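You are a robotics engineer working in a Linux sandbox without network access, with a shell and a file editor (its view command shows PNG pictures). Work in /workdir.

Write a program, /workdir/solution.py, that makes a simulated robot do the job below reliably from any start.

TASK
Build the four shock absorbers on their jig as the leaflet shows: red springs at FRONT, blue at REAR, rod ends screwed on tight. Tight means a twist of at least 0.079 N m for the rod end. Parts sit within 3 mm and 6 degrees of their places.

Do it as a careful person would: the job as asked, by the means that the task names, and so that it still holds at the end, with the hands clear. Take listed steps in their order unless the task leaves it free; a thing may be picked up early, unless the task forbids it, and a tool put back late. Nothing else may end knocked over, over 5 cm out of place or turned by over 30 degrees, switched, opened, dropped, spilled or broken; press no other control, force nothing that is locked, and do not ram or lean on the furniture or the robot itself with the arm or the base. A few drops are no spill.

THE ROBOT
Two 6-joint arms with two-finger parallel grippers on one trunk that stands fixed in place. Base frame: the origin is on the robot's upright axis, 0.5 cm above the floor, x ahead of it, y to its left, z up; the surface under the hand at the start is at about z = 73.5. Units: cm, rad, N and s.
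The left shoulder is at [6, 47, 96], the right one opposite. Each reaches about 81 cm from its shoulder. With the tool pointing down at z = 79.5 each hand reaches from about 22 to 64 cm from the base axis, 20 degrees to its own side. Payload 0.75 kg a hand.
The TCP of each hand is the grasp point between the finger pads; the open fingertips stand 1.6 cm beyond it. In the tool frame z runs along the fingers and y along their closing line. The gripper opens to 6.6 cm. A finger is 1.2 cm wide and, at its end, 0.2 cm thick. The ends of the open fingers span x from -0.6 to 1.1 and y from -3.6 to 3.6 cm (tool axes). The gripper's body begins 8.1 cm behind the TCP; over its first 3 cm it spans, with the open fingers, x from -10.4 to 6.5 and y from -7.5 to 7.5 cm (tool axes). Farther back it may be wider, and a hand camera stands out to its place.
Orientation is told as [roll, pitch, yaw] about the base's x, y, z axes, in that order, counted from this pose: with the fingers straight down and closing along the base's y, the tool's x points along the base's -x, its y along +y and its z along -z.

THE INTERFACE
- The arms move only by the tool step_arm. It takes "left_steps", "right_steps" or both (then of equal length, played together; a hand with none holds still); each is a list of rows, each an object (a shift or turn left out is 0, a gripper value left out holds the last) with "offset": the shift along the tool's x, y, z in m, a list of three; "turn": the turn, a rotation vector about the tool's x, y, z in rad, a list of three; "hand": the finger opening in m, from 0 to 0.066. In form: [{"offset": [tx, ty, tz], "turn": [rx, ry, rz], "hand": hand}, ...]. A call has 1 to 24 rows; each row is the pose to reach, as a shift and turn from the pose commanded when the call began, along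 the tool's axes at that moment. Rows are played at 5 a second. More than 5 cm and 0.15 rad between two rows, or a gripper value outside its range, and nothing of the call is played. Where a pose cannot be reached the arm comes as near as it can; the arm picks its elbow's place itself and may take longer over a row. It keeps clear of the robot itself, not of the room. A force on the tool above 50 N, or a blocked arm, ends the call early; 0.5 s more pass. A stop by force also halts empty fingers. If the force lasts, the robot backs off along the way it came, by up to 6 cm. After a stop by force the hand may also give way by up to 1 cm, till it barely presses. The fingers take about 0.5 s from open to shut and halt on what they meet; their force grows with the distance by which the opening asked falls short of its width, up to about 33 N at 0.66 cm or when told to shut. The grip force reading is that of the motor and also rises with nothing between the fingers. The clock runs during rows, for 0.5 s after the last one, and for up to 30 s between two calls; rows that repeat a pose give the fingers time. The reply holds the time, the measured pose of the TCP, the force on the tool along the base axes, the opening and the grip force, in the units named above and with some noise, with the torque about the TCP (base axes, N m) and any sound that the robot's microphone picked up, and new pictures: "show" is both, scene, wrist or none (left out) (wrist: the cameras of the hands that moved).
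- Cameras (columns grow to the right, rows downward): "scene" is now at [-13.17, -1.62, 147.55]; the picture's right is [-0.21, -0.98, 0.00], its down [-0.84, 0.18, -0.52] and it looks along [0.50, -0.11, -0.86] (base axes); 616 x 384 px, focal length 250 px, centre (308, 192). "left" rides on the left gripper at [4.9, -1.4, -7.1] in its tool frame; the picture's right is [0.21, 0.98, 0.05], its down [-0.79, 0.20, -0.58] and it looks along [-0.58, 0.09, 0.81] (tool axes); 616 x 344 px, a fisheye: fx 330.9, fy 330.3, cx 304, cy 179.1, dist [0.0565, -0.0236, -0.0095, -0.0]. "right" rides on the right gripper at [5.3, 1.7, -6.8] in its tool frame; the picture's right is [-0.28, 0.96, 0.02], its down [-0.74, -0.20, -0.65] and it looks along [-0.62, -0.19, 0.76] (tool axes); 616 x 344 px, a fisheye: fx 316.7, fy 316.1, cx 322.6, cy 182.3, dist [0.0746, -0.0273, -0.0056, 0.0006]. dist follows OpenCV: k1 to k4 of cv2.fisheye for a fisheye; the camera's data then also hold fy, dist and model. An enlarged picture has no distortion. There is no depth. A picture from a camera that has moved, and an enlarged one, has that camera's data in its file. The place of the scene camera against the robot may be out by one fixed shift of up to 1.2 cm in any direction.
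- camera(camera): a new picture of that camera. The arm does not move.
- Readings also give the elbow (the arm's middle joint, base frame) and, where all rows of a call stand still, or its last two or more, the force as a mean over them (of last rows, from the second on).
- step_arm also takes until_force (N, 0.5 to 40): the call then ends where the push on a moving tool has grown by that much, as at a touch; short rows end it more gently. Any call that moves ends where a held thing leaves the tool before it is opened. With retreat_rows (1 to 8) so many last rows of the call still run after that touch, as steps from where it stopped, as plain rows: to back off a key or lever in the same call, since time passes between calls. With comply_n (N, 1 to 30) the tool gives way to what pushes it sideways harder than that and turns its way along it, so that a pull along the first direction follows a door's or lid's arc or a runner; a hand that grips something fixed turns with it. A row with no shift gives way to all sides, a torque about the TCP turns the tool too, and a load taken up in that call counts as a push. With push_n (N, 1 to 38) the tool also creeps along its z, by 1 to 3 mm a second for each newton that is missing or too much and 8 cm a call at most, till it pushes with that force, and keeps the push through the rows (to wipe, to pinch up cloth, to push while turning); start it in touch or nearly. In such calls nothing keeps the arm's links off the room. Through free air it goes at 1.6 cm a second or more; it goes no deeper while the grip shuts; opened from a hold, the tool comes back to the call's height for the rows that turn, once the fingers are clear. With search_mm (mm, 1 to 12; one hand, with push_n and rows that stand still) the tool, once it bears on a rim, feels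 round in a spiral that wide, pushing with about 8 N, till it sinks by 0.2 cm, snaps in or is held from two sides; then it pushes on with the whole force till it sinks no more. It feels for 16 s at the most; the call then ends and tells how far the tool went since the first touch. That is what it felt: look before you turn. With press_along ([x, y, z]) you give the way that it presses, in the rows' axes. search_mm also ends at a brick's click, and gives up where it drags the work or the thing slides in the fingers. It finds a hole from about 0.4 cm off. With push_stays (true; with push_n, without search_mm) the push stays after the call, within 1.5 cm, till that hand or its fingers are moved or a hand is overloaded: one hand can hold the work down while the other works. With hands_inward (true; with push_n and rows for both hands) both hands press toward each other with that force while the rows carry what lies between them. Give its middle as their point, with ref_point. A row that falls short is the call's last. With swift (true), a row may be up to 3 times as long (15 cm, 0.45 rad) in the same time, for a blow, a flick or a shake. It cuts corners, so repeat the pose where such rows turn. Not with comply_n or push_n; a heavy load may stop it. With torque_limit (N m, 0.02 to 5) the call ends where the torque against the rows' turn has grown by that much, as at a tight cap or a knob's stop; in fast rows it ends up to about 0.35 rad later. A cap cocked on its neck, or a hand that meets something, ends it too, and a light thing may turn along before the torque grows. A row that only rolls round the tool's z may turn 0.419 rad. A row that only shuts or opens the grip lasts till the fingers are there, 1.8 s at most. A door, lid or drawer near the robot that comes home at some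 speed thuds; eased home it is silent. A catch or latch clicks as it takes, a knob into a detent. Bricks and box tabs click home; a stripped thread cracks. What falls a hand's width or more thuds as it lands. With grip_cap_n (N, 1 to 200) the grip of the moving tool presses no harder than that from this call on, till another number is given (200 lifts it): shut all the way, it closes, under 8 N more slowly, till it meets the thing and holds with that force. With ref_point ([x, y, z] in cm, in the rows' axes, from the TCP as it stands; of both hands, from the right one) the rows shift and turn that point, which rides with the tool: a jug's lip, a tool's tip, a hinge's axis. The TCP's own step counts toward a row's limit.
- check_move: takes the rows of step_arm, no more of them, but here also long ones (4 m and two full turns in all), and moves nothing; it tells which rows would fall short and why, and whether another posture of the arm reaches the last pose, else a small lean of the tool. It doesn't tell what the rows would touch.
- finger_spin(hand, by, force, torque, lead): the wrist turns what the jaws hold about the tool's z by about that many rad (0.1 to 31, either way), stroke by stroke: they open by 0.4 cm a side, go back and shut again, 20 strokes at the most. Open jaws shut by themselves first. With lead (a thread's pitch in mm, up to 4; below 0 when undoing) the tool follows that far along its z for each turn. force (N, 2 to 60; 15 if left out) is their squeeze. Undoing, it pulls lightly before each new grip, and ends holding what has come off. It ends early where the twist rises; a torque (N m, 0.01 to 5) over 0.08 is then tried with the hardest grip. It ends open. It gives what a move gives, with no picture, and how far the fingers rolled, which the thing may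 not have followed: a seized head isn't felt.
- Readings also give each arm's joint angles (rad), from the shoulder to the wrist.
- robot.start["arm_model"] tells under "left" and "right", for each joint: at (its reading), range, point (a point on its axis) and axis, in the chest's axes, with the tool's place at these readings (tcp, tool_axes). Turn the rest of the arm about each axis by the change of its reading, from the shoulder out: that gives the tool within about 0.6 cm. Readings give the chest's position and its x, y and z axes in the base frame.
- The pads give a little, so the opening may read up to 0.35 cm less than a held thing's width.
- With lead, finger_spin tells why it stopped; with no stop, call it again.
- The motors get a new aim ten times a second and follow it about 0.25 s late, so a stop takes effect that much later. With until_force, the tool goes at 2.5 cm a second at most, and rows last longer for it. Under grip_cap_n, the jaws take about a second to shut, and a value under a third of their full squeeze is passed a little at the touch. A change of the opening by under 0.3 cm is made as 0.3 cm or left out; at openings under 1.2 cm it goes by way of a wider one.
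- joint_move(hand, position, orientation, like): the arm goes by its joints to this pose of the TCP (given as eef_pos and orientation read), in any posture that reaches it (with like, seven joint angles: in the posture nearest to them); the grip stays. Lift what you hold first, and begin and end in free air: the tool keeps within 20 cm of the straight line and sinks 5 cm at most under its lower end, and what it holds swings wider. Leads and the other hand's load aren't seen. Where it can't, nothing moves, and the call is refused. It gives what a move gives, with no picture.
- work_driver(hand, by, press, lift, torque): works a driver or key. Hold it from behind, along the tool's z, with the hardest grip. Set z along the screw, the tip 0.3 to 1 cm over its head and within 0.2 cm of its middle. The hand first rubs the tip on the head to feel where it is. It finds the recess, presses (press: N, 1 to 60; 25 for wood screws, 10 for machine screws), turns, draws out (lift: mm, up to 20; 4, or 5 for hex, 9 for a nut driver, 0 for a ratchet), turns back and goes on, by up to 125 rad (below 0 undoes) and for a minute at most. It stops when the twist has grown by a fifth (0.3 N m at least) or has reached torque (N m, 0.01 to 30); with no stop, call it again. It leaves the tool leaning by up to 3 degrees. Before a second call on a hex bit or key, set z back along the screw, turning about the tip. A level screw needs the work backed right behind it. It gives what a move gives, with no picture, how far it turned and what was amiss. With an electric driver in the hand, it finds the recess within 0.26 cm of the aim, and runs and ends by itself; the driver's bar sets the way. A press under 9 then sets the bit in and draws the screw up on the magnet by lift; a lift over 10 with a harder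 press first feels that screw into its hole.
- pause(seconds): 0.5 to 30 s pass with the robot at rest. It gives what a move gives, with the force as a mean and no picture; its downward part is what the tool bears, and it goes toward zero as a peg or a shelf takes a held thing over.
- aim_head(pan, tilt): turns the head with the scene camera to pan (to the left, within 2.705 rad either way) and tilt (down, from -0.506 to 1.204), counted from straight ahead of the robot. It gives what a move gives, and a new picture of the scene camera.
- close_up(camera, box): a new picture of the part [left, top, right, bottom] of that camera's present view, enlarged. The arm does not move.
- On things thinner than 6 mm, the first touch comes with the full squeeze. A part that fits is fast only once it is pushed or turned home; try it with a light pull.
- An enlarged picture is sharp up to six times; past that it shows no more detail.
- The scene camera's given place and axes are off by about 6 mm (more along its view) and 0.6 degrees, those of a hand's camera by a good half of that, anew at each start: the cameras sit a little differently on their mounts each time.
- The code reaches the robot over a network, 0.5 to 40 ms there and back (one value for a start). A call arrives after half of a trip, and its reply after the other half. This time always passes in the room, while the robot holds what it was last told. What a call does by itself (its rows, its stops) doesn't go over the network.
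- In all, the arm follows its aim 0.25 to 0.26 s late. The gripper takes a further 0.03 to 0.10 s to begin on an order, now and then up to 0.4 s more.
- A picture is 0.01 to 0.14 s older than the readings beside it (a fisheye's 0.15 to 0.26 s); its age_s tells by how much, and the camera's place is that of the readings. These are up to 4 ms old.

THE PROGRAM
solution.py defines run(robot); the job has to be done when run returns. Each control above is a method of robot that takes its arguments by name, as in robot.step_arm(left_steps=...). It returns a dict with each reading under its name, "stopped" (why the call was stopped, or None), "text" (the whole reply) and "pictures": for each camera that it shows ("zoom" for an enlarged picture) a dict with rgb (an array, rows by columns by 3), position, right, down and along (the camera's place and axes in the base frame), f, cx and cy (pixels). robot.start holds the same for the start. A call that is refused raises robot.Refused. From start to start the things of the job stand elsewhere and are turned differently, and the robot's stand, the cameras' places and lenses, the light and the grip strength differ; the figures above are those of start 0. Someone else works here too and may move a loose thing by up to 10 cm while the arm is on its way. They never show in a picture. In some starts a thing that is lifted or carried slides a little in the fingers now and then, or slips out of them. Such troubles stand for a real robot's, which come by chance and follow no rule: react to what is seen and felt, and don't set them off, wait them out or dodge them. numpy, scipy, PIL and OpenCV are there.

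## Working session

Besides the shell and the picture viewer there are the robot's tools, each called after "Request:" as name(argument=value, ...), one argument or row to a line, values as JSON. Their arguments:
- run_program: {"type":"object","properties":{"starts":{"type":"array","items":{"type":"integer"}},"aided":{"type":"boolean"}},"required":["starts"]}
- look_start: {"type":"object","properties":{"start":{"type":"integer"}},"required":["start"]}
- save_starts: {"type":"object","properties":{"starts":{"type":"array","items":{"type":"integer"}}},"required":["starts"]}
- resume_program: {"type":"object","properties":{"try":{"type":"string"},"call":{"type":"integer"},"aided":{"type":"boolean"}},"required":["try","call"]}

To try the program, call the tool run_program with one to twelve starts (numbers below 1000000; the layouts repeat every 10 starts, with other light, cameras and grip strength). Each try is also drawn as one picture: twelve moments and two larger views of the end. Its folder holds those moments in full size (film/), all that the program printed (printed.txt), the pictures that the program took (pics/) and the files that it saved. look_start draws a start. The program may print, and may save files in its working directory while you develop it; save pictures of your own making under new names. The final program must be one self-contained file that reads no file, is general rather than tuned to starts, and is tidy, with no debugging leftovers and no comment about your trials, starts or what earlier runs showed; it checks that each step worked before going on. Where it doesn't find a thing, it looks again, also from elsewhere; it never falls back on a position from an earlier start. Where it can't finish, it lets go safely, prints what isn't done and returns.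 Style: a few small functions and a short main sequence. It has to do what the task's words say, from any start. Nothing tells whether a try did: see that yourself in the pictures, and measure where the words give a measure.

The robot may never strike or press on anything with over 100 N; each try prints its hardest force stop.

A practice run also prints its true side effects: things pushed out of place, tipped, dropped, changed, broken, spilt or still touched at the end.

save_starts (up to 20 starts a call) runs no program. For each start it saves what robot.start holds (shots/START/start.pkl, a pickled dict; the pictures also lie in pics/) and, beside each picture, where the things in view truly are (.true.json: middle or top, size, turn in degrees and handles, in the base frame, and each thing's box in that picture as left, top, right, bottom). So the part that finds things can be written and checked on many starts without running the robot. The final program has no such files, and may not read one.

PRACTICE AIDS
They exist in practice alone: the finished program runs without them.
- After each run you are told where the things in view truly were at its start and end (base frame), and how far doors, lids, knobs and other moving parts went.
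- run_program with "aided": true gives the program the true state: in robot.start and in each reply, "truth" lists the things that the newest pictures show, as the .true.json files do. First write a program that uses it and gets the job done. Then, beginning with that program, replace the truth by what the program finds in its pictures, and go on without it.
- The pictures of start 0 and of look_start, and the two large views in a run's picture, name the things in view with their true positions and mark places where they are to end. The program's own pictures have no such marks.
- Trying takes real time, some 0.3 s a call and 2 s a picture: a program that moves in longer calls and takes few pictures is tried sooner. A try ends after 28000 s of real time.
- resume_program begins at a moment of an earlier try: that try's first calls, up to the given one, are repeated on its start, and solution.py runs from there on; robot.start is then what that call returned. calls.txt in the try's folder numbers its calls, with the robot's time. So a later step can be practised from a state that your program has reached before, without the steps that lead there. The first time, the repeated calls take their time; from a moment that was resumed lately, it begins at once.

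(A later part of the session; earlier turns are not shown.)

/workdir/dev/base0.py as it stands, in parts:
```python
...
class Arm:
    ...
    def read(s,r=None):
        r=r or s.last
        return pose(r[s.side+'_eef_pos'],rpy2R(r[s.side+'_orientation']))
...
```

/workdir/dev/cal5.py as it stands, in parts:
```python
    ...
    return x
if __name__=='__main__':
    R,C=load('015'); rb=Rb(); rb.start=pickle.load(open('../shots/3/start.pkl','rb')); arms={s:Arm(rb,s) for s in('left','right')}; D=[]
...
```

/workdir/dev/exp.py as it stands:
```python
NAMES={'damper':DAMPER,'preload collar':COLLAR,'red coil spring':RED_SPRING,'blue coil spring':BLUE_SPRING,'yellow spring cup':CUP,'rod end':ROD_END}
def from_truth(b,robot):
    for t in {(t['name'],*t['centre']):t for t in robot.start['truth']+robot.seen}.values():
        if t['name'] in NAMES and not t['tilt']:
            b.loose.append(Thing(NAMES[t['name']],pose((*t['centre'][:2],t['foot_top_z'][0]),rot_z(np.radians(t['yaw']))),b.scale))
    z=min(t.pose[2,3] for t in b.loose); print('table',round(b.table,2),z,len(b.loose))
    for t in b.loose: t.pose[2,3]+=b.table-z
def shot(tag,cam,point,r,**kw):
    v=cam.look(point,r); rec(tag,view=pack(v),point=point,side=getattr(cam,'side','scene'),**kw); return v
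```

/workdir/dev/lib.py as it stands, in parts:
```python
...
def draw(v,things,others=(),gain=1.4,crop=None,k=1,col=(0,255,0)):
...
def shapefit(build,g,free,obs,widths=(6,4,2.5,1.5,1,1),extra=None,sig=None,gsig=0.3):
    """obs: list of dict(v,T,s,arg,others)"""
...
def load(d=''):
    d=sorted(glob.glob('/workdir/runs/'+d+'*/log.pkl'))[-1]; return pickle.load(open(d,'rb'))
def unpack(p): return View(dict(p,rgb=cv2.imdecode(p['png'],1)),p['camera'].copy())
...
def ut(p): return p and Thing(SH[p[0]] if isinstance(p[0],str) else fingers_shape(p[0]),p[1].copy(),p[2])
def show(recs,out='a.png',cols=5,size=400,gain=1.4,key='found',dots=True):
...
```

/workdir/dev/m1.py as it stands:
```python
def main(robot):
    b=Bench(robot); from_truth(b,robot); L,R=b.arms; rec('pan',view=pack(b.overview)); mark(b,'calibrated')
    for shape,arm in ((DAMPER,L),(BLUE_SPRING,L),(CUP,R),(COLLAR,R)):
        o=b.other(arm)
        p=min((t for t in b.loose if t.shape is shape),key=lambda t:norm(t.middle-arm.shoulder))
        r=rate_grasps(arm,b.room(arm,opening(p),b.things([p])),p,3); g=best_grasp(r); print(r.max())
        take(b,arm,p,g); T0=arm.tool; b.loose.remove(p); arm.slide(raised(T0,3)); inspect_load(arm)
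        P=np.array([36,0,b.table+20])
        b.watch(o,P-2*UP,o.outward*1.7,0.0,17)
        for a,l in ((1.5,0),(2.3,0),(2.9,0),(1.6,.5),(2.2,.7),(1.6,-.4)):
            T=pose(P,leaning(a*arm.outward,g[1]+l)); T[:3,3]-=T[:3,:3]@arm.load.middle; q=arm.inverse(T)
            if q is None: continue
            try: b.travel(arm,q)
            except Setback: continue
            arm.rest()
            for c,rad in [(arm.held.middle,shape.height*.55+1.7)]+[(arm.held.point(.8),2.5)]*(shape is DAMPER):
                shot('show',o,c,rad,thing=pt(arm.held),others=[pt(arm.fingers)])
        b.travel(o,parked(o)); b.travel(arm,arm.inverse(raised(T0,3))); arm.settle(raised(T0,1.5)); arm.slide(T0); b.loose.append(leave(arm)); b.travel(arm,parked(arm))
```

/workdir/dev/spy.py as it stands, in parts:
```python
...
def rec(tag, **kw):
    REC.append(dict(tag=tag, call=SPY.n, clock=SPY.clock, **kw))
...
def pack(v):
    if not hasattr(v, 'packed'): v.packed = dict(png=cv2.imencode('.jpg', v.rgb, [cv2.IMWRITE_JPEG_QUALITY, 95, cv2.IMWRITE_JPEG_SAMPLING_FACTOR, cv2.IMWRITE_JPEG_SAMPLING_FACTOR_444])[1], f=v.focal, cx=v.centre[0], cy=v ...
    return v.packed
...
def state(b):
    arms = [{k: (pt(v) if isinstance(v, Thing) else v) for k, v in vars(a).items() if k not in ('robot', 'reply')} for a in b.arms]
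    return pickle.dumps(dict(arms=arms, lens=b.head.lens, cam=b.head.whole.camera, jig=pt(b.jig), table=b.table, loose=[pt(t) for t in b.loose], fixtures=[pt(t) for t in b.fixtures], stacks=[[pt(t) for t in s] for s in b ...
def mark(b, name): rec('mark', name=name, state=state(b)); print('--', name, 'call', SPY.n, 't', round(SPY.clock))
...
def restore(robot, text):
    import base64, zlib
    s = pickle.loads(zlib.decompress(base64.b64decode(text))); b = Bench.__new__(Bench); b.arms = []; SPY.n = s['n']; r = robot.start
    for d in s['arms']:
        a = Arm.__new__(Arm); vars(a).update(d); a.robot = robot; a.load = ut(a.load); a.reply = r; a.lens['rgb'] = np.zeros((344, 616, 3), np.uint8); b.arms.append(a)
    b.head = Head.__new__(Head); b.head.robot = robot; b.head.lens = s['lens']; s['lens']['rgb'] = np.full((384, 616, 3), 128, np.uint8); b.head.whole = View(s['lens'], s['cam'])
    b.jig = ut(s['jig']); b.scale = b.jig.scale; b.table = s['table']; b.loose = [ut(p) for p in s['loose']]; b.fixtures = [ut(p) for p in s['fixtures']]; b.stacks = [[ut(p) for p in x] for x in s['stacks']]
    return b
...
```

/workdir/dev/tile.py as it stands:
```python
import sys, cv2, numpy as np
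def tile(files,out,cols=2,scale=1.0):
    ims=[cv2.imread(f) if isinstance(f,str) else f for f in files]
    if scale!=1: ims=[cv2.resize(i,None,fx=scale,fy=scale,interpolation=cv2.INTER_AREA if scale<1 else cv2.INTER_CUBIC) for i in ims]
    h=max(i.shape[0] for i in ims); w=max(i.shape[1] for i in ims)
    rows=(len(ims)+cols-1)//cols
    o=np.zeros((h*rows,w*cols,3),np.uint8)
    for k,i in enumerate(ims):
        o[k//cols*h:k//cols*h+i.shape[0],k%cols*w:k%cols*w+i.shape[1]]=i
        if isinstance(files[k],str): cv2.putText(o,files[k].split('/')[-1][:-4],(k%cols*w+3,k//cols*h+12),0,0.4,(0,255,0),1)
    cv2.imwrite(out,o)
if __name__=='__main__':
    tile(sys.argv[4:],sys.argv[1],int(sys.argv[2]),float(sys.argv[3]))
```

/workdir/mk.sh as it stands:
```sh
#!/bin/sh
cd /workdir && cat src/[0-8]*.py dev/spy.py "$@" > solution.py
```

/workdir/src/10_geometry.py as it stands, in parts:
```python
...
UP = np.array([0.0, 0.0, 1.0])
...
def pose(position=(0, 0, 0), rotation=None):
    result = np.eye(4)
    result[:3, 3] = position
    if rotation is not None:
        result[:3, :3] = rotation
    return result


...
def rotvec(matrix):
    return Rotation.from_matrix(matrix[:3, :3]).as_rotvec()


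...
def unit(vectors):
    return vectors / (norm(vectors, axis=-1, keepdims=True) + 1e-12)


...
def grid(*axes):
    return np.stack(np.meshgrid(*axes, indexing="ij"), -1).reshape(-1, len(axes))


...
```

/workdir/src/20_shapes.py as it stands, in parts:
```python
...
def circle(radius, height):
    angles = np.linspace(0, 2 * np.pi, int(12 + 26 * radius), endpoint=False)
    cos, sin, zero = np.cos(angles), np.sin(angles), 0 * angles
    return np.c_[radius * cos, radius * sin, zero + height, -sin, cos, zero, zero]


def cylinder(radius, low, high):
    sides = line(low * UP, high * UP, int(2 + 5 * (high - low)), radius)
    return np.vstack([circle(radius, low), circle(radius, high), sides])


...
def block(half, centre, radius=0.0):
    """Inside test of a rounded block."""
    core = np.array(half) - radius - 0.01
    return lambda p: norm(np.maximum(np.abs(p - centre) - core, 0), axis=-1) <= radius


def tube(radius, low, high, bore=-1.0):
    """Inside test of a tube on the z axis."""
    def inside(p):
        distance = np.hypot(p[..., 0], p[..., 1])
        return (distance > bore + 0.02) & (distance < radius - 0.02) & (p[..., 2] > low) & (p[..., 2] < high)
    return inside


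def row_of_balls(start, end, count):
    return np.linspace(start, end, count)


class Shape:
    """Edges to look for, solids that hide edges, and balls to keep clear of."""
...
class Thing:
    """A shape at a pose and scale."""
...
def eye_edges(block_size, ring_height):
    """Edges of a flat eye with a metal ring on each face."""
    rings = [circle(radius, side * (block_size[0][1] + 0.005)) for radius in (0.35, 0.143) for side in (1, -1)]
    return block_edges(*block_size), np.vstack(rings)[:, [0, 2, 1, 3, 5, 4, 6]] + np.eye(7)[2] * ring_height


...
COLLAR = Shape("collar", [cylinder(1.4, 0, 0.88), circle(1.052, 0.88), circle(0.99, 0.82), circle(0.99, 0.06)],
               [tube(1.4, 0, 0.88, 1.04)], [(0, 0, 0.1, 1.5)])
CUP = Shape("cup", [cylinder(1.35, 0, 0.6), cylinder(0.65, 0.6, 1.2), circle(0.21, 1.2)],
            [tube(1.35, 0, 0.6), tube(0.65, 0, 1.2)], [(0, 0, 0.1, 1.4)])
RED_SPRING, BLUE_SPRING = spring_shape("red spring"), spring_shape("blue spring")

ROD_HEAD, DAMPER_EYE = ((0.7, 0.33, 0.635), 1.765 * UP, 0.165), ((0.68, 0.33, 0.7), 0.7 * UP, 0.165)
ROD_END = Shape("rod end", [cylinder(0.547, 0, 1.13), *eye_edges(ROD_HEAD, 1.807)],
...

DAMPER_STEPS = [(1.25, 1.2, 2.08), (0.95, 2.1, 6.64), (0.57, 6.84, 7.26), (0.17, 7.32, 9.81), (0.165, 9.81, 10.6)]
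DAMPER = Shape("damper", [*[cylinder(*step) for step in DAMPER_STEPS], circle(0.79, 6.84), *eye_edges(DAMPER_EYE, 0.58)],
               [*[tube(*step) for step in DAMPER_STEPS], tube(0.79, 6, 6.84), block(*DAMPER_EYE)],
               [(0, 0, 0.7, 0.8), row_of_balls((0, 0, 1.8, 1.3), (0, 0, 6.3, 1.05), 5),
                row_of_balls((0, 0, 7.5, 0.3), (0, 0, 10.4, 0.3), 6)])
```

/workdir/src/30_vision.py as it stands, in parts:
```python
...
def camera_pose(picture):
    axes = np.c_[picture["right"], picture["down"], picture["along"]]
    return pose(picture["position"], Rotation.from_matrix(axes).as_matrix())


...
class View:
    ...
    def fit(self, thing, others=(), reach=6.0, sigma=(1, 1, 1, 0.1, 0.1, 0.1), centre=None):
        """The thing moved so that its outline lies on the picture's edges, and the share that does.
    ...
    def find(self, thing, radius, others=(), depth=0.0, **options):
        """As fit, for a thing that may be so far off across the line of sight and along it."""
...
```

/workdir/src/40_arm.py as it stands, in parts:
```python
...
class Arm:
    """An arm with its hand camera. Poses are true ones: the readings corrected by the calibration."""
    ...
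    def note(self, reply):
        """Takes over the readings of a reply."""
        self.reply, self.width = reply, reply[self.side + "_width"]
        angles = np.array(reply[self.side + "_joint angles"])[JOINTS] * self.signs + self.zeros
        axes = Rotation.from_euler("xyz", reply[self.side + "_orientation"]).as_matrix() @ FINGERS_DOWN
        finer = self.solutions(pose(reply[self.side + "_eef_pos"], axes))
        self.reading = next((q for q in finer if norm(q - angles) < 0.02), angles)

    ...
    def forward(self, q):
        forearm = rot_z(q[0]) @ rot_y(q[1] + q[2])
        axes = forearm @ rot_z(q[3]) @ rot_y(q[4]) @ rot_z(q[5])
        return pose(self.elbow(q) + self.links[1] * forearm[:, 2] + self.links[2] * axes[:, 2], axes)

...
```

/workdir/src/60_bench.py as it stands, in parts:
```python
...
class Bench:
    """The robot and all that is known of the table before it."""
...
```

```bash
cd /workdir/dev && cat > v.py <<'E'
from lib import *
R,C=load('016')
show([r for r in R if r['call']>61 and 'view' in r],cols=4,size=480)
for c in C[-8:]: print(c[0],c[1],c[3]['left_eef_pos'],c[3]['right_eef_pos'],c[3]['left_joint angles'])
for r in R:
    if r['call']>61 and r['tag']=='find': print(r['thing'][1][:3,3],r['found'][1][:3,3],r['share'])
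E
python3 v.py
```

```text
78 joint_move [35.42, -0.61, 95.23] [37.12, -9.06, 92.27] [0.895, 0.508, 0.0, 1.281, 0.405, 1.04, -0.922]
79 pause [35.4, -0.7, 95.29] [37.12, -9.06, 92.27] [0.897, 0.51, 0.0, 1.276, 0.403, 1.042, -0.918]
82 joint_move [35.33, -0.32, 94.61] [37.12, -9.06, 92.27] [1.03, 0.442, 0.0, 1.396, -0.049, 0.864, 0.192]
83 pause [35.31, -0.29, 94.6] [37.12, -9.06, 92.27] [1.031, 0.442, 0.0, 1.396, -0.052, 0.866, 0.195]
86 joint_move [35.24, -0.36, 94.5] [37.12, -9.06, 92.27] [1.121, 0.534, 0.0, 1.239, -0.326, 1.096, 0.965]
87 pause [35.29, -0.4, 94.55] [37.12, -9.06, 92.27] [1.121, 0.538, 0.0, 1.229, -0.33, 1.105, 0.967]
90 joint_move [36.15, 0.4, 96.2] [37.12, -9.06, 92.26] [0.796, 0.351, 0.0, 1.745, 1.293, 0.616, -1.705]
91 pause [36.15, 0.4, 96.21] [37.12, -9.06, 92.26] [0.796, 0.351, 0.0, 1.745, 1.295, 0.616, -1.707]
[37.8   18.1   74.289] [38.049 19.098 74.27 ] 0.48835854301342685
[38.049 19.098 74.27 ] [37.981 19.2   74.475] 0.5718090024870508
[37.929 19.235 77.369] [37.965 19.186 77.262] 0.6049825071299392
```

View /workdir/dev/a.png

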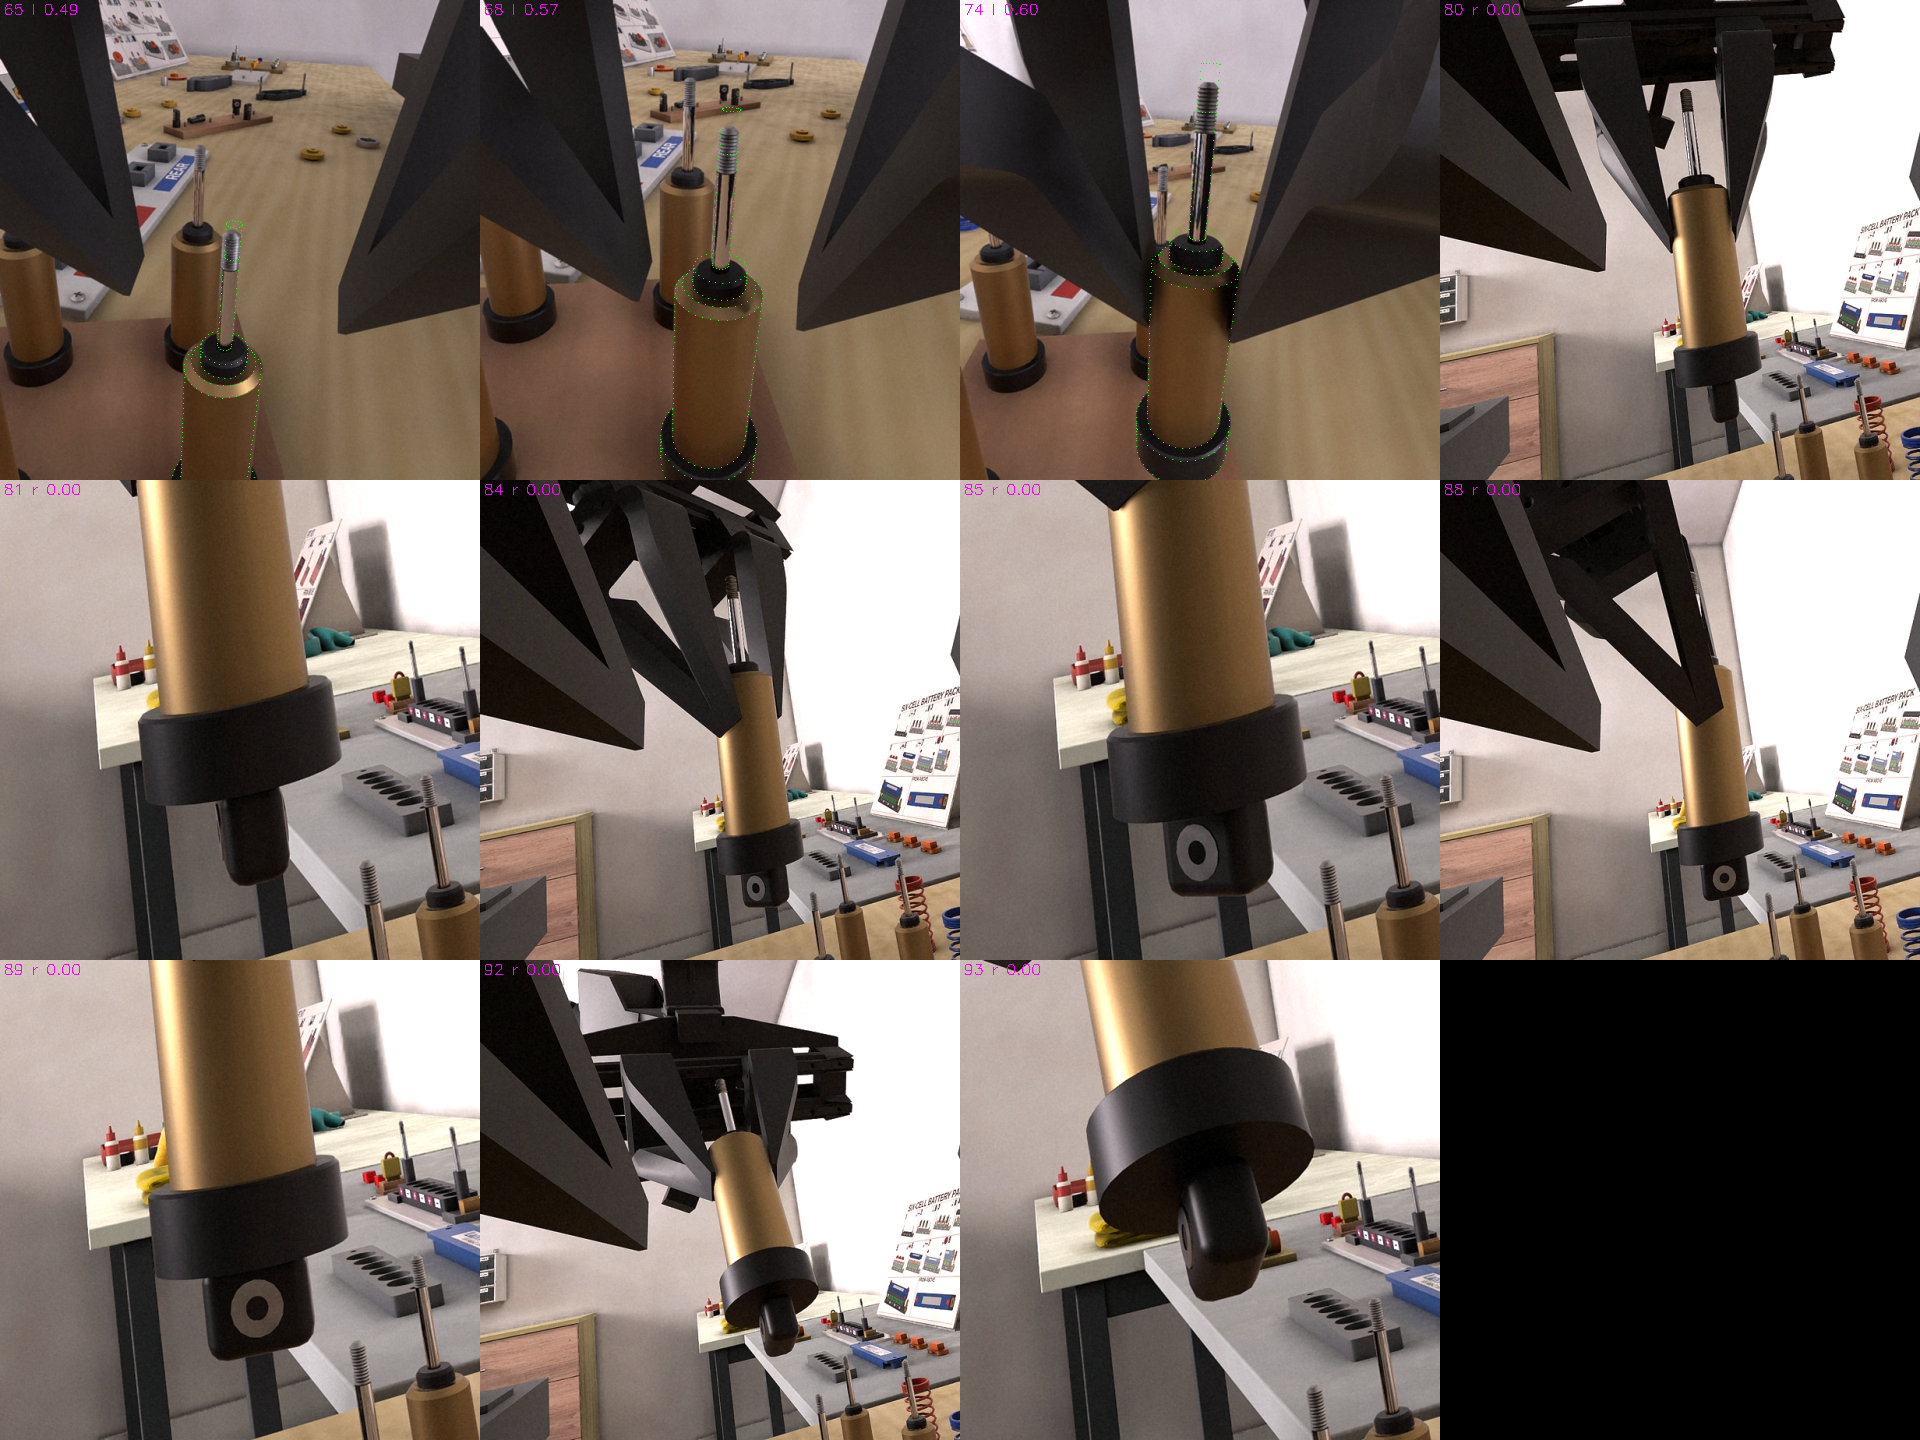

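```bash
cd /workdir/dev && cat > sf5.py <<'E'
from lib import *
R,C=load('016'); S=1.0
def circ(r,h,n):
    a=np.linspace(0,2*np.pi,n,endpoint=False); c,s,z=np.cos(a),np.sin(a),0*a; return np.c_[r*c,r*s,z+h,-s,c,z,z]
def side(r,a,b,n): return np.vstack([np.c_[np.zeros((n,2)),np.linspace(a,b,n+2)[1:-1],np.tile([0,0,1,k*r],(n,1))] for k in (1,-1)])
def bedges(half,centre,radius):
    corners = grid(*[[radius - h, h - radius] for h in half]) + centre
    return np.vstack([np.c_[np.linspace(a,b,6),np.tile([*unit(b-a),k*radius],(6,1))] for k in (1,-1) for a, b in itertools.combinations(corners, 2) if np.count_nonzero(a != b) == 1])
def damper(g,_):
    Rc,z0,z1,Rb,z2,r3,z3,r4,z4,r5,z5,rr,z6,rt,H,z1b,Rc2,rt2,ex,ey,er,r1,r2,zr,yr=g
    B=((ex,ey,.8),.8*UP,er); rings=np.vstack([circ(r,k*yr,n) for r,n in((r1,24),(r2,12)) for k in (1,-1)])[:, [0, 2, 1, 3, 5, 4, 6]] + np.eye(7)[2] * zr
    return Shape('d',[circ(Rc,z0,40),circ(Rc,z1b,40),circ(Rc2,z1,40),side(Rc,z0,z1b,6),circ(Rb,z1,30),side(Rb,z1,z2,20),circ(Rb,z2,36),circ(r3,z3,30),circ(r4,z3,24),circ(r4,z4,24),side(r4,z3,z4,3),circ(r5,z5,20),circ(rr,z5,10),side(rr,z5,z6,14),side(rt,z6,H-.06,6),circ(rt,z6,12),circ(rt2,H,16),bedges(*B),rings],
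      [tube(Rc,z0,z1b),tube(Rc2,z0,z1),tube(Rb,z0,z2),tube(r3,z0,z3),tube(r4,z0,z4),tube(r5,z0,z5),tube(rr,z0,H-.05),block(*B)],[(0,0,0,0)])
if __name__=='__main__':
  g=[1.27,1.2,2.2,.95,6.75,.79,6.95,.57,7.3,.45,7.4,.175,9.8,.175,10.6,2.1,1.17,.11,.62,.33,.165,.35,.143,.6,.35]
  obs=[]
  for r in R:
    if r['call']<=61 or 'view' not in r: continue
    v=unpack(r['view']); T=r['thing'][1]; t=Thing(damper(g,0),T,S); o=[ut(x) for x in r['others']]
    t,q=v.find(t,1,o,depth=1.5,sigma=(1,1,1,.02,.02,.05)); obs.append(dict(v=v,T=t.pose,s=S,others=o,T0=T))
  g=shapefit(damper,g,[i for i in range(25) if i!=14],obs,widths=(8,8,6,6,4,4,3,2,1.5,1,1),sig=[1,1,1,.01,.01,.03]); print(g.round(3).tolist(),[round(o['q'],2) for o in obs])
  for o in obs: print((Thing(DAMPER,o['T'],1).middle-Thing(DAMPER,o['T0'],1).middle),np.degrees(rotvec(o['T']@inv(o['T0']))))
  tile([draw(o['v'],[Thing(damper(g,None),o['T'],S)],o['others'],gain=1.5)[::-1,::-1] for o in (obs[1],obs[2],obs[5],obs[6],obs[4],obs[10])],'a.png',3)
E
python3 sf5.py
```

```text
[1.297, 1.18, 2.184, 1.0, 6.815, 0.817, 6.999, 0.594, 7.292, 0.497, 7.394, 0.187, 9.804, 0.187, 10.6, 2.134, 1.248, 0.1, 0.69, 0.375, 0.189, 0.343, 0.143, 0.568, 0.375] [np.float64(0.78), np.float64(0.71), np.float64(0.78), np.float64(0.66), np.float64(0.73), np.float64(0.75), np.float64(0.75), np.float64(0.84), np.float64(0.83), np.float64(0.78), np.float64(0.7)]
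[ 0.221  0.822 -0.307] [-0.512  0.496 -0.246]
[ 0.008 -0.163 -0.283] [-0.348  0.635  0.039]
[ 0.067 -0.364 -0.459] [ 0.782  0.111 -0.134]
[ 0.023 -0.158 -0.357] [ 0.739 -0.404 -3.542]
[-0.026 -0.224 -0.347] [ 0.361 -0.041 -0.356]
[ 0.119 -0.114 -0.362] [ 0.205  0.507 -2.098]
[ 0.116 -0.155 -0.35 ] [ 0.165  0.566 -2.335]
[ 0.157  0.027 -0.368] [0.156 0.524 1.833]
[ 0.159 -0.005 -0.359] [0.107 0.665 1.722]
[ 0.025 -0.325 -0.199] [0.379 0.429 1.081]
[ 0.027 -0.328 -0.195] [ 0.52  -0.783 -1.144]
```

View /workdir/dev/a.png

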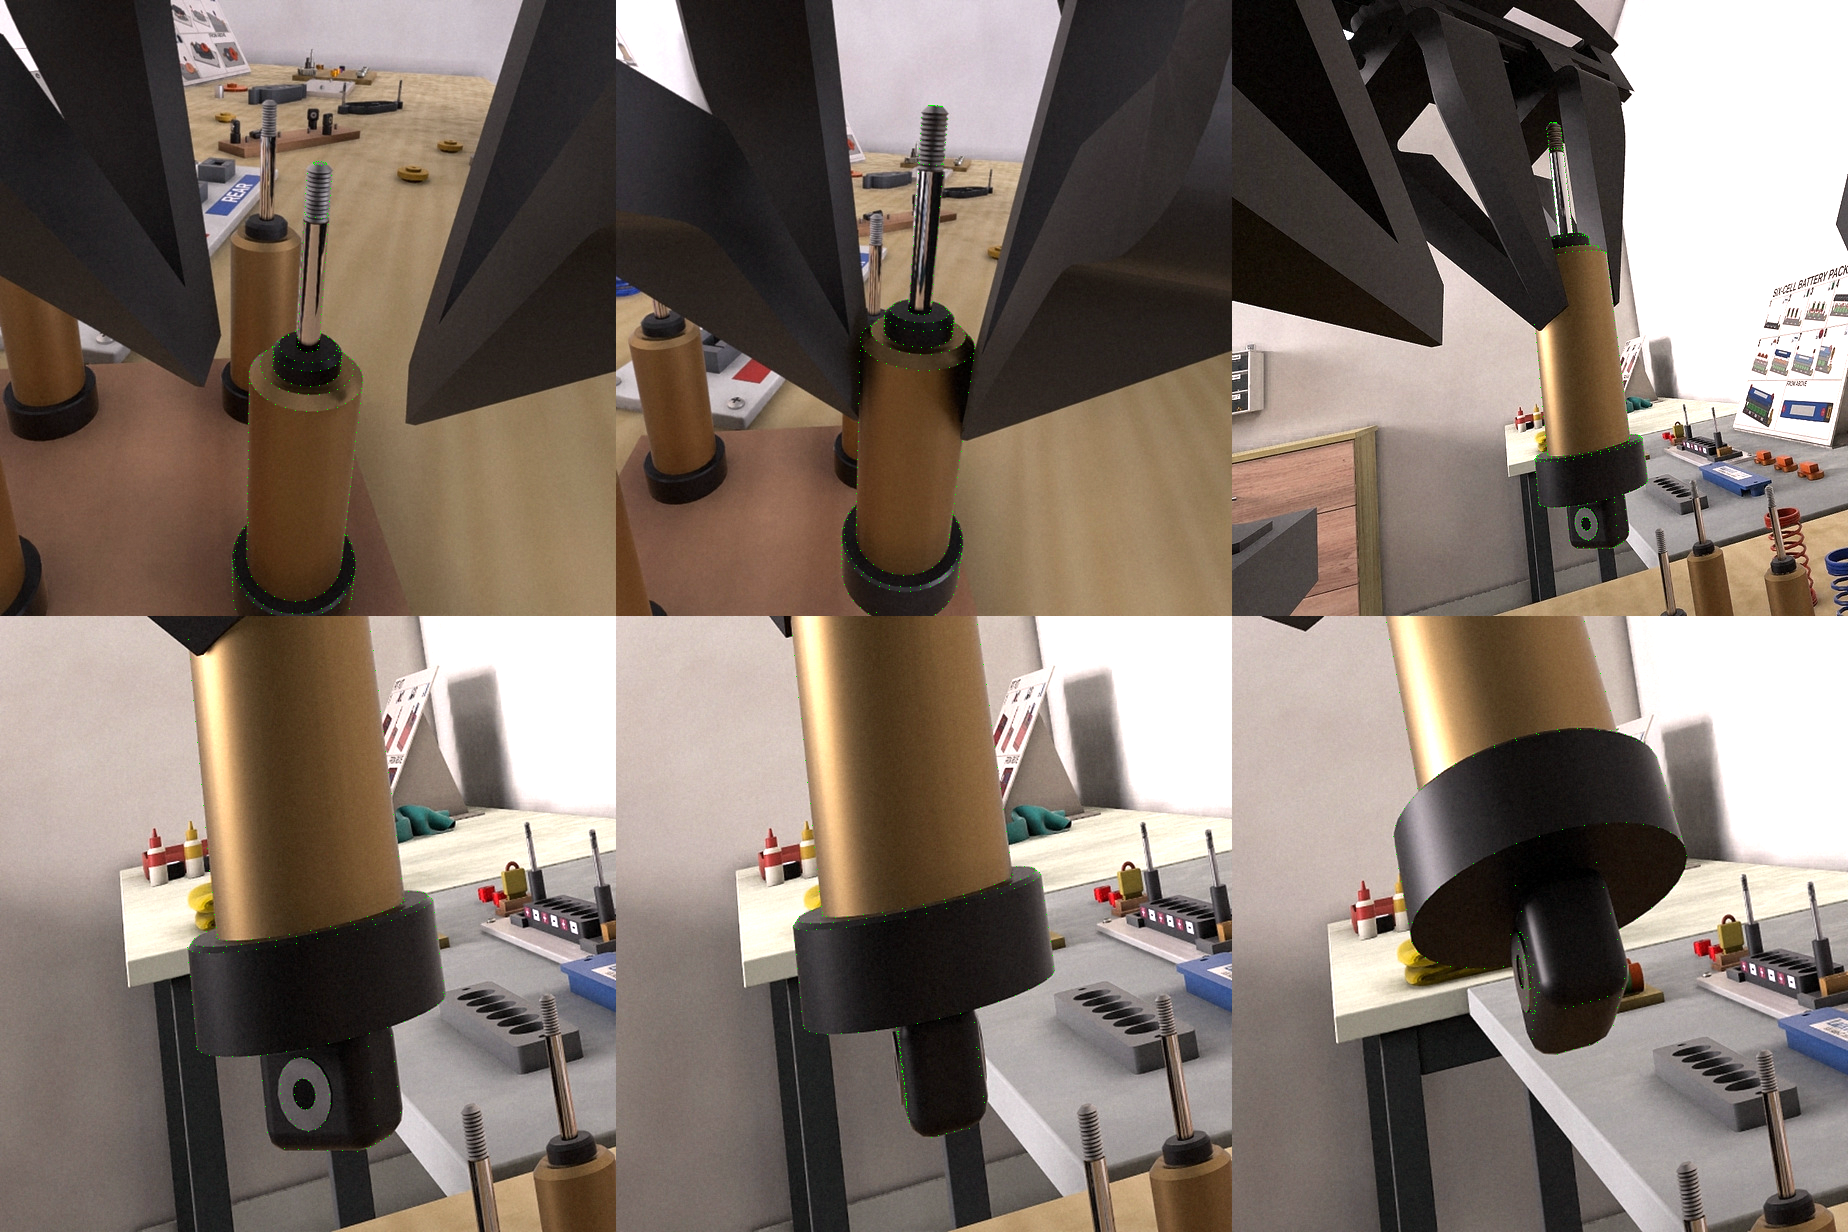

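```bash
cd /workdir && python3 - <<'E'
p='src/20_shapes.py'; s=open(p).read()
a=s.index("DAMPER_STEPS = ")
s=s[:a]+'''DAMPER_STEPS = [(1.3, 1.19, 2.14), (1, 2.19, 6.81), (0.595, 7, 7.3), (0.187, 7.4, 9.8), (0.187, 9.8, 10.52)]
DAMPER = Shape("damper",
               [*[cylinder(*step) for step in DAMPER_STEPS], circle(0.815, 7), circle(0.5, 7.4), circle(0.1, 10.6),
                *eye_edges(DAMPER_EYE, 0.575)],
               [*[tube(*step) for step in DAMPER_STEPS], tube(1.25, 2, 2.18), tube(0.815, 6, 7), tube(0.5, 7, 7.4),
                block(*DAMPER_EYE)],
               [(0, 0, 0.7, 0.8), row_of_balls((0, 0, 1.8, 1.3), (0, 0, 6.3, 1.1), 5),
                row_of_balls((0, 0, 7.5, 0.3), (0, 0, 10.4, 0.3), 6)])


'''
s=s.replace("((0.68, 0.33, 0.7), 0.7 * UP, 0.165)","((0.69, 0.37, 0.8), 0.8 * UP, 0.19)")
open(p,'w').write(s)
p='dev/m1.py'; s=open(p).read()
s=s.replace("b=Bench(robot); from_truth(b,robot); L,R=b.arms; rec('pan',view=pack(b.overview)); mark(b,'calibrated')","b=restore(robot,STATE); L,R=b.arms")
s=s.replace("((DAMPER,L),(BLUE_SPRING,L),(CUP,R),(COLLAR,R))","((RED_SPRING,L),(BLUE_SPRING,L),(CUP,R),(COLLAR,R))").replace("except Setback: continue","except (Setback,robot.Refused) as e: print(a,l,e); continue")
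open(p,'w').write(s)
E
cat > dev/res.py <<'E'
# usage: res.py runprefix markname -> dev/state.py
import sys,pickle,glob,zlib,base64
d=sorted(glob.glob('/workdir/runs/'+sys.argv[1]+'*/log.pkl'))[-1]; R,C=pickle.load(open(d,'rb'))
m=[r for r in R if r['tag']=='mark' and r['name']==sys.argv[2]][-1]; s=pickle.loads(m['state'])
for l in [s['lens']]+[a['lens'] for a in s['arms']]: l['rgb']=None
open('/workdir/dev/state.py','w').write('STATE=%r\n'%base64.b64encode(zlib.compress(pickle.dumps(s))))
print('try',d.split('/')[-2],'call',s['n'])
E
python3 dev/res.py 016 calibrated && ./mk.sh dev/exp.py dev/state.py dev/m1.py
```

```text
try 016_start5 call 61
```

Request:
resume_program(
  try="016_start5",
  call=61,
  aided=true,
)

```text
start 5: the program ran to its end; ended at 169 s after 90 calls; force stops 0; side effects: sk cup0 is still touched; picture: runs/017_start5/film.png
truly, at the start (base frame, cm): damper middle [37.8, 18.1, 79.3], turned -91.0 degrees; preload collar middle [61.2, -32.0, 73.8], turned -27.0 degrees; red coil spring middle [52.8, 29.6, 76.3], turned -86.0 degrees; yellow spring cup middle [28.6, -37.2, 74.0], turned -180.0 degrees; damper middle [43.8, 20.0, 79.3], turned 12.0 degrees; preload collar middle [59.2, -22.4, 73.8], turned 172.0 degrees; red coil spring middle [60.0, 19.4, 76.3], turned -73.0 degrees; yellow spring cup middle [56.8, -45.5, 74.0], turned 34.0 degrees; damper middle [39.7, 12.0, 79.3], turned -165.0 degrees; preload collar middle [61.7, -13.2, 73.8], turned -34.0 degrees; blue coil spring middle [63.1, -4.6, 76.3], turned -110.0 degrees; yellow spring cup middle [33.2, -23.6, 74.0], turned 32.0 degrees; damper middle [45.8, 14.0, 79.3], turned -60.0 degrees; preload collar middle [25.7, -31.5, 73.8], turned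 140.0 degrees; blue coil spring middle [51.5, 18.4, 76.3], turned -102.0 degrees; yellow spring cup middle [60.2, -36.7, 74.0], turned -134.0 degrees
truly, at the end (base frame, cm): damper middle [37.8, 18.1, 79.3], turned -91.0 degrees; preload collar middle [61.2, -32.0, 73.8], turned -27.0 degrees; red coil spring middle [52.8, 29.6, 76.3], turned -86.0 degrees; yellow spring cup middle [28.8, -37.1, 77.1], turned -170.0 degrees; damper middle [43.8, 20.0, 79.3], turned 12.0 degrees; preload collar middle [59.2, -22.4, 73.8], turned 172.0 degrees; red coil spring middle [60.0, 19.4, 76.3], turned -73.0 degrees; yellow spring cup middle [56.8, -45.5, 74.0], turned 34.0 degrees; damper middle [39.7, 12.0, 79.3], turned -165.0 degrees; preload collar middle [61.7, -13.2, 73.8], turned -34.0 degrees; blue coil spring middle [63.1, -4.6, 76.3], turned -110.0 degrees; yellow spring cup middle [33.2, -23.6, 74.0], turned 32.0 degrees; damper middle [45.8, 14.0, 79.3], turned -60.0 degrees; preload collar middle [25.7, -31.5, 73.8], turned 140.0 degrees; blue coil spring middle [51.4, 18.3, 76.3], turned -103.0 degrees; yellow spring cup middle [60.2, -36.7, 74.0], turned -134.0 degrees
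0.985
take left red spring [150.  26.] [52.87 30.63 73.36] miss [-0.03  0.01 -0.06] 2.51
2.2 0.7 it found no way there; nothing moved
0.985
take left blue spring [180.  26.] [51.7  19.46 73.35] miss [ 0.01 -0.08  0.06] 2.51
2.2 0.7 it found no way there; nothing moved
0.985
take right cup [90. 26.] [ 29.97 -36.9   73.99] miss [ 0.08  0.04 -0.04] 2.59
Traceback (most recent call last):
  File "solution.py", line 916, in run
    try: main(SPY)
         ~~~~^^^^^
  File "solution.py", line 936, in main
    take(b,arm,p,g); T0=arm.tool; b.loose.remove(p); arm.slide(raised(T0,3)); inspect_load(arm)
                                                                              ~~~~~~~~~~~~^^^^^
  File "solution.py", line 835, in inspect_load
    held = sight(arm, arm.held, radius, sigma=(0.2, 0.2, 0.2, 0.03, 0.03, 0.1))
  File "solution.py", line 829, in sight
    raise Setback(f"the {thing.shape.name} is not where it was expected")
<run_path>.Setback: the cup is not where it was expected

real time 78 cpu 3 sim 169
```

```bash
cd /workdir/dev && cat > v.py <<'E'
from lib import *
R,C=load('017')
V=[r for r in R if 'view' in r]
show(V[:8]+V[10:12]+V[13:15]+V[-3:],cols=5,size=400)
for r in R:
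    if r['call']>61 and r['tag']=='find': print(r['thing'][1][:3,3],r['found'][1][:3,3],r['share'])
E
python3 v.py
```

```text
[52.8   29.6   73.589] [52.813 30.714 73.324] 0.5407446892387694
[52.813 30.714 73.324] [52.869 30.625 73.357] 0.4164314696444356
[52.936 30.598 76.307] [52.872 30.738 76.395] 0.44347353905844644
[51.5   18.4   73.589] [51.725 19.577 73.391] 0.5342469703447681
[51.725 19.577 73.391] [51.703 19.458 73.348] 0.43401548740799517
[51.711 19.568 76.314] [51.67  19.641 76.442] 0.4355981856125194
[ 28.6   -37.2    73.589] [ 29.862 -36.95   74.065] 0.4336761571280448
[ 29.862 -36.95   74.065] [ 29.969 -36.896  73.991] 0.3715759189751393
[ 30.151 -36.925  77.053] [ 30.052 -36.981  76.894] 0.24561461894336936
```

View /workdir/dev/a.png

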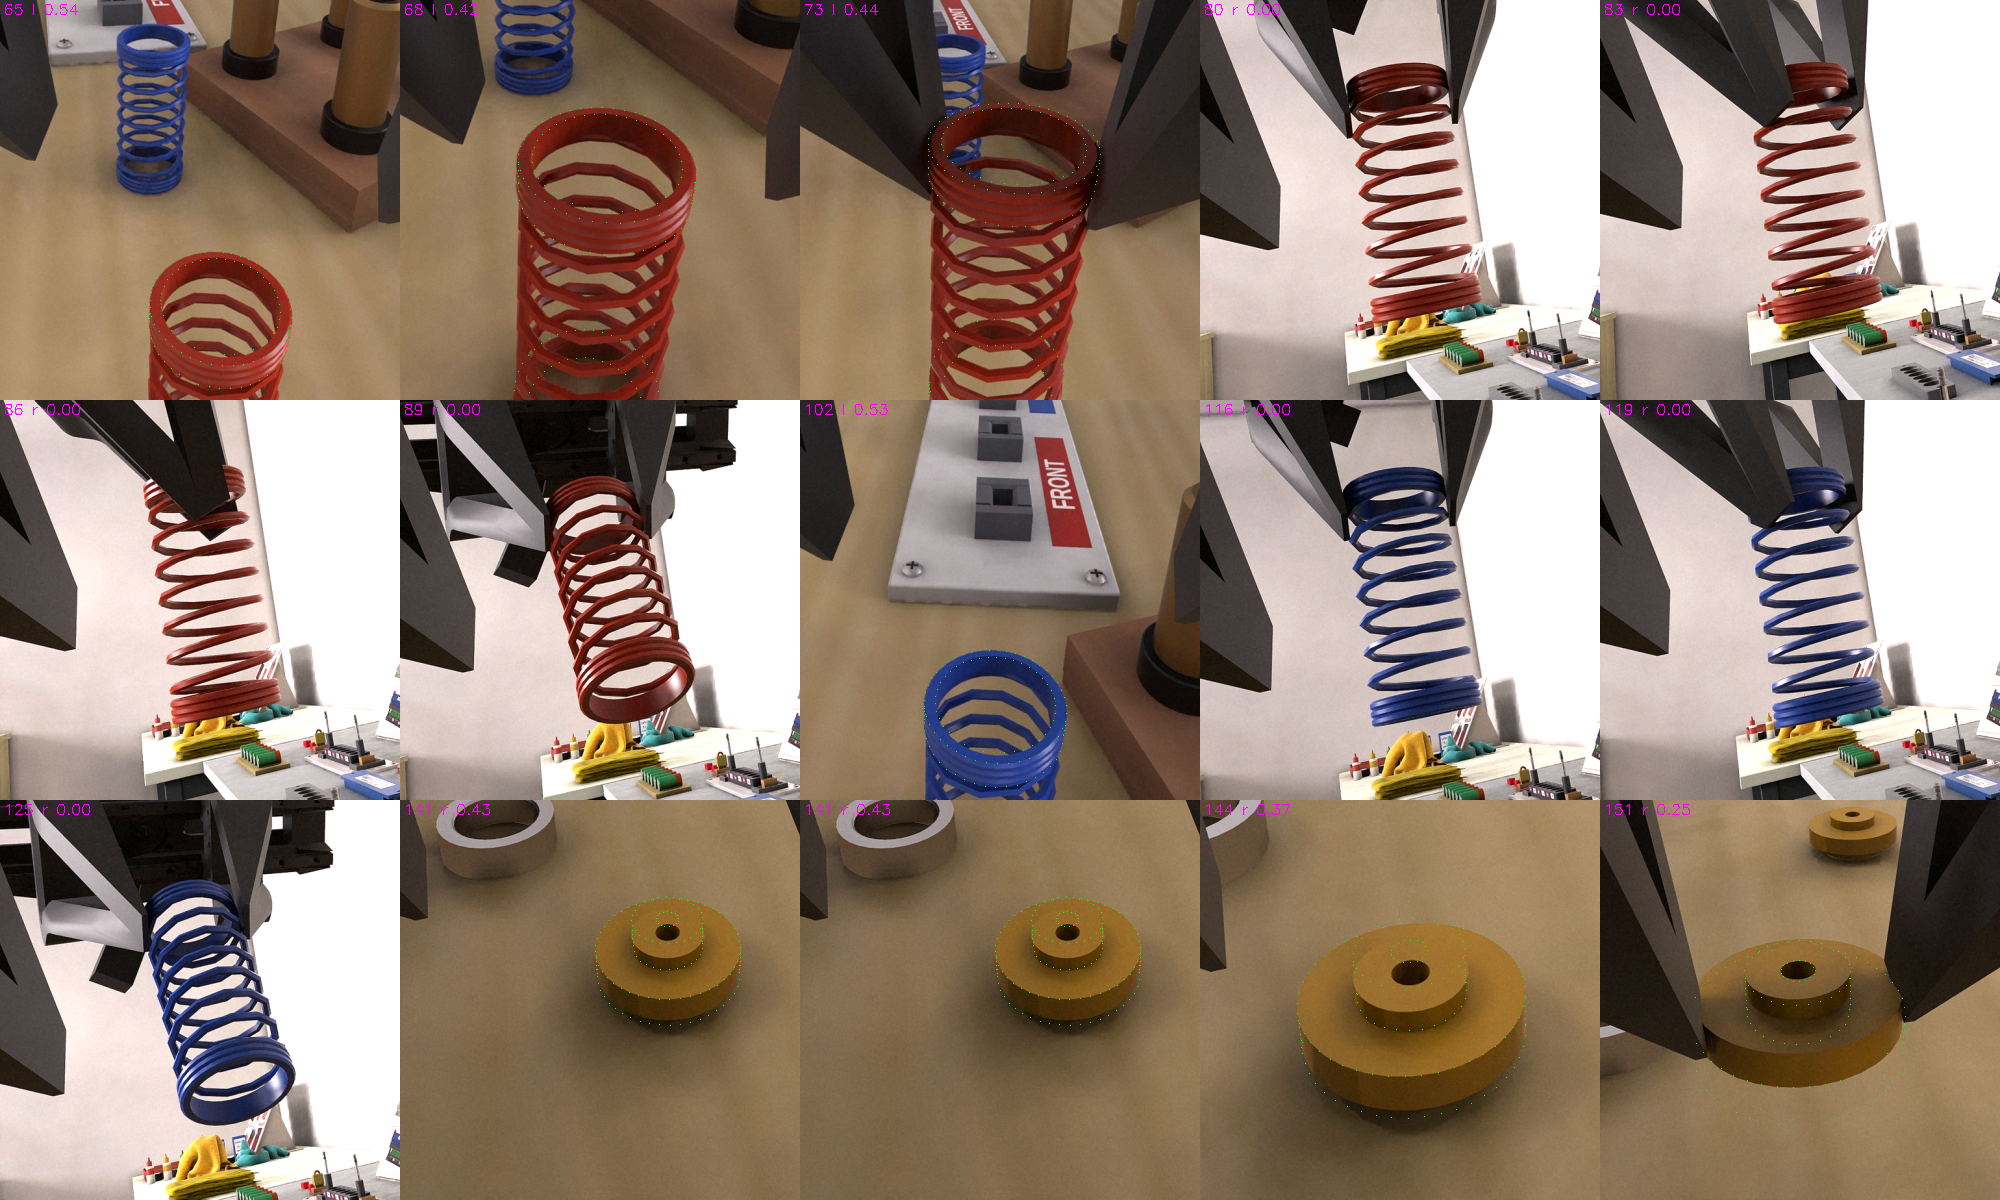

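```bash
cd /workdir/dev && cat > cal6.py <<'E'
from lib import *
def restore(R,name):
    s=pickle.loads([r for r in R if r['tag']=='mark' and r['name']==name][-1]['state']); b=Bench.__new__(Bench); b.arms=[]
    for d in s['arms']:
        a=Arm.__new__(Arm); vars(a).update(d); a.load=ut(a.load); b.arms.append(a)
    b.jig=ut(s['jig']); b.scale=b.jig.scale; b.table=s['table']; b.loose=[ut(p) for p in s['loose']]; b.fixtures=[ut(p) for p in s['fixtures']]; b.stacks=[[ut(p) for p in x] for x in s['stacks']]; b.s=s
    return b
def sightings(R,C,b):
    out=[[],[]]; by={}
    for r in R:
        if r['tag']=='find' and r['thing'][0]=='jig' and r['radius']==8: by.setdefault(r['call'],[]).append(r)
    for n,rs in by.items():
        r=max(rs,key=lambda r:r['share']); v=unpack(r['view']); i=r['cam']=='right'; a=b.arms[i]
        a.note([c for c in C if c[0]<n][-1][3]); seen,sh=v.fit(ut(r['found']),[ut(o) for o in r['others']],sigma=[5]*6)
        out[i].append((a.reading,inv(seen.pose)@v.camera,sh,seen.scale))
    return out
if __name__=='__main__':
    R,C=load(sys.argv[1]); b=restore(R,'calibrated'); S=sightings(R,C,b)
    print('head',b.s['cam'][:3,3]-b.s['lens']['position'],np.degrees(rotvec(b.s['cam']@inv(camera_pose(b.s['lens'])))))
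    for a,s in zip(b.arms,S):
        print(a.side,np.degrees(a.offsets),a.shoulder,a.links)
        for q,cam,sh,sc in s:
            cam=b.jig.pose@pose(cam[:3,3]*b.scale/sc,cam[:3,:3]); m=inv(a.forward(q+a.offsets))@cam@inv(a.mount)
            print('  ',q.round(2),round(sh,2),m[:3,3].round(2),np.degrees(rotvec(m)).round(2),(a.forward(q+a.offsets)-a.forward(q))[:3,3].round(2))
E
python3 cal6.py 016; cat > v.py <<'E'
from lib import *
for d in ('016','017'):
    R,C=load(d); print({k:v for k,v in C[-1][3].items() if 'eef' in k or 'orient' in k})
E
python3 v.py
```

```text
head [0.472 0.197 0.462] [0.132 0.272 0.604]
left [-0.079  0.05   0.164  3.324  0.168 -2.554] [ 6.   47.   96.02] [np.float64(30.580552643796352), np.float64(30.002081594449407), np.float64(19.981286244884238)]
   [-1.32  0.74  0.86  0.4   1.4  -1.26] 0.83 [-0.1  -0.   -0.08] [-0.05  0.47 -0.03] [0.92 0.32 0.33]
   [-0.83  0.14  1.72 -0.05  0.82  0.1 ] 0.88 [ 0.1  -0.1   0.12] [-0.24 -0.36  0.1 ] [ 0.5   0.63 -0.18]
   [-1.02  0.66  0.99  0.14  1.25 -0.55] 0.84 [ 0.04 -0.02  0.01] [-0.02 -0.02  0.02] [0.82 0.61 0.03]
   [-0.66  0.99  0.4  -0.16  1.6   0.82] 0.87 [ 0.01  0.03 -0.04] [ 0.1   0.05 -0.06] [ 0.6   0.89 -0.3 ]
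   [-1.23  0.37  1.75  0.69  0.66 -1.2 ] 0.8 [-0.11  0.02  0.02] [ 0.14  0.11 -0.02] [0.51 0.06 0.25]
   [-0.78  0.79  0.81 -0.07  1.33  0.32] 0.78 [0.03 0.01 0.05] [-0.01 -0.06  0.  ] [ 0.66  0.82 -0.21]
right [ 0.351 -0.028 -0.111  2.646 -4.31   0.088] [  6.   -47.    96.02] [np.float64(30.588345819936062), np.float64(29.998741640275515), np.float64(19.97259622582903)]
   [ 1.22  0.33  1.49 -0.41  1.17  1.25] 0.87 [-0.07  0.05 -0.07] [ 0.1   0.21 -0.02] [-0.7   1.82  0.02]
   [ 0.51 -0.05  1.94  0.24  0.82 -0.51] 0.92 [0.08 0.07 0.09] [ 0.1  -0.3  -0.11] [0.94 1.19 0.9 ]
   [ 0.85  0.37  1.45 -0.11  1.06  0.39] 0.91 [0.06 0.03 0.02] [ 0.   -0.17 -0.04] [0.12 1.86 0.46]
   [ 1.23  0.9   0.6  -0.37  1.66  1.59] 0.89 [0.03 0.05 0.  ] [ 0.2  -0.04  0.12] [-0.56  1.9  -0.19]
   [ 0.49  0.7   0.94  0.19  1.38 -1.04] 0.93 [ 0.06 -0.08 -0.02] [-0.18 -0.06  0.18] [0.8  1.71 0.51]
   [ 1.04  0.09  2.12 -0.71  0.48  1.1 ] 0.83 [-0.08 -0.05 -0.02] [-0.17  0.26 -0.09] [-0.65  1.65  0.35]
{'left_eef_pos': [36.15, 0.4, 96.21], 'left_orientation': [0.03, -0.995, -1.555], 'right_eef_pos': [37.12, -9.06, 92.26], 'right_orientation': [-0.096, -1.088, 1.505]}
{'left_eef_pos': [23.87, 66.37, 104.3], 'left_orientation': [-0.054, -0.013, 0.812], 'right_eef_pos': [28.65, -36.65, 79.13], 'right_orientation': [0.052, -0.487, 1.606]}
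```

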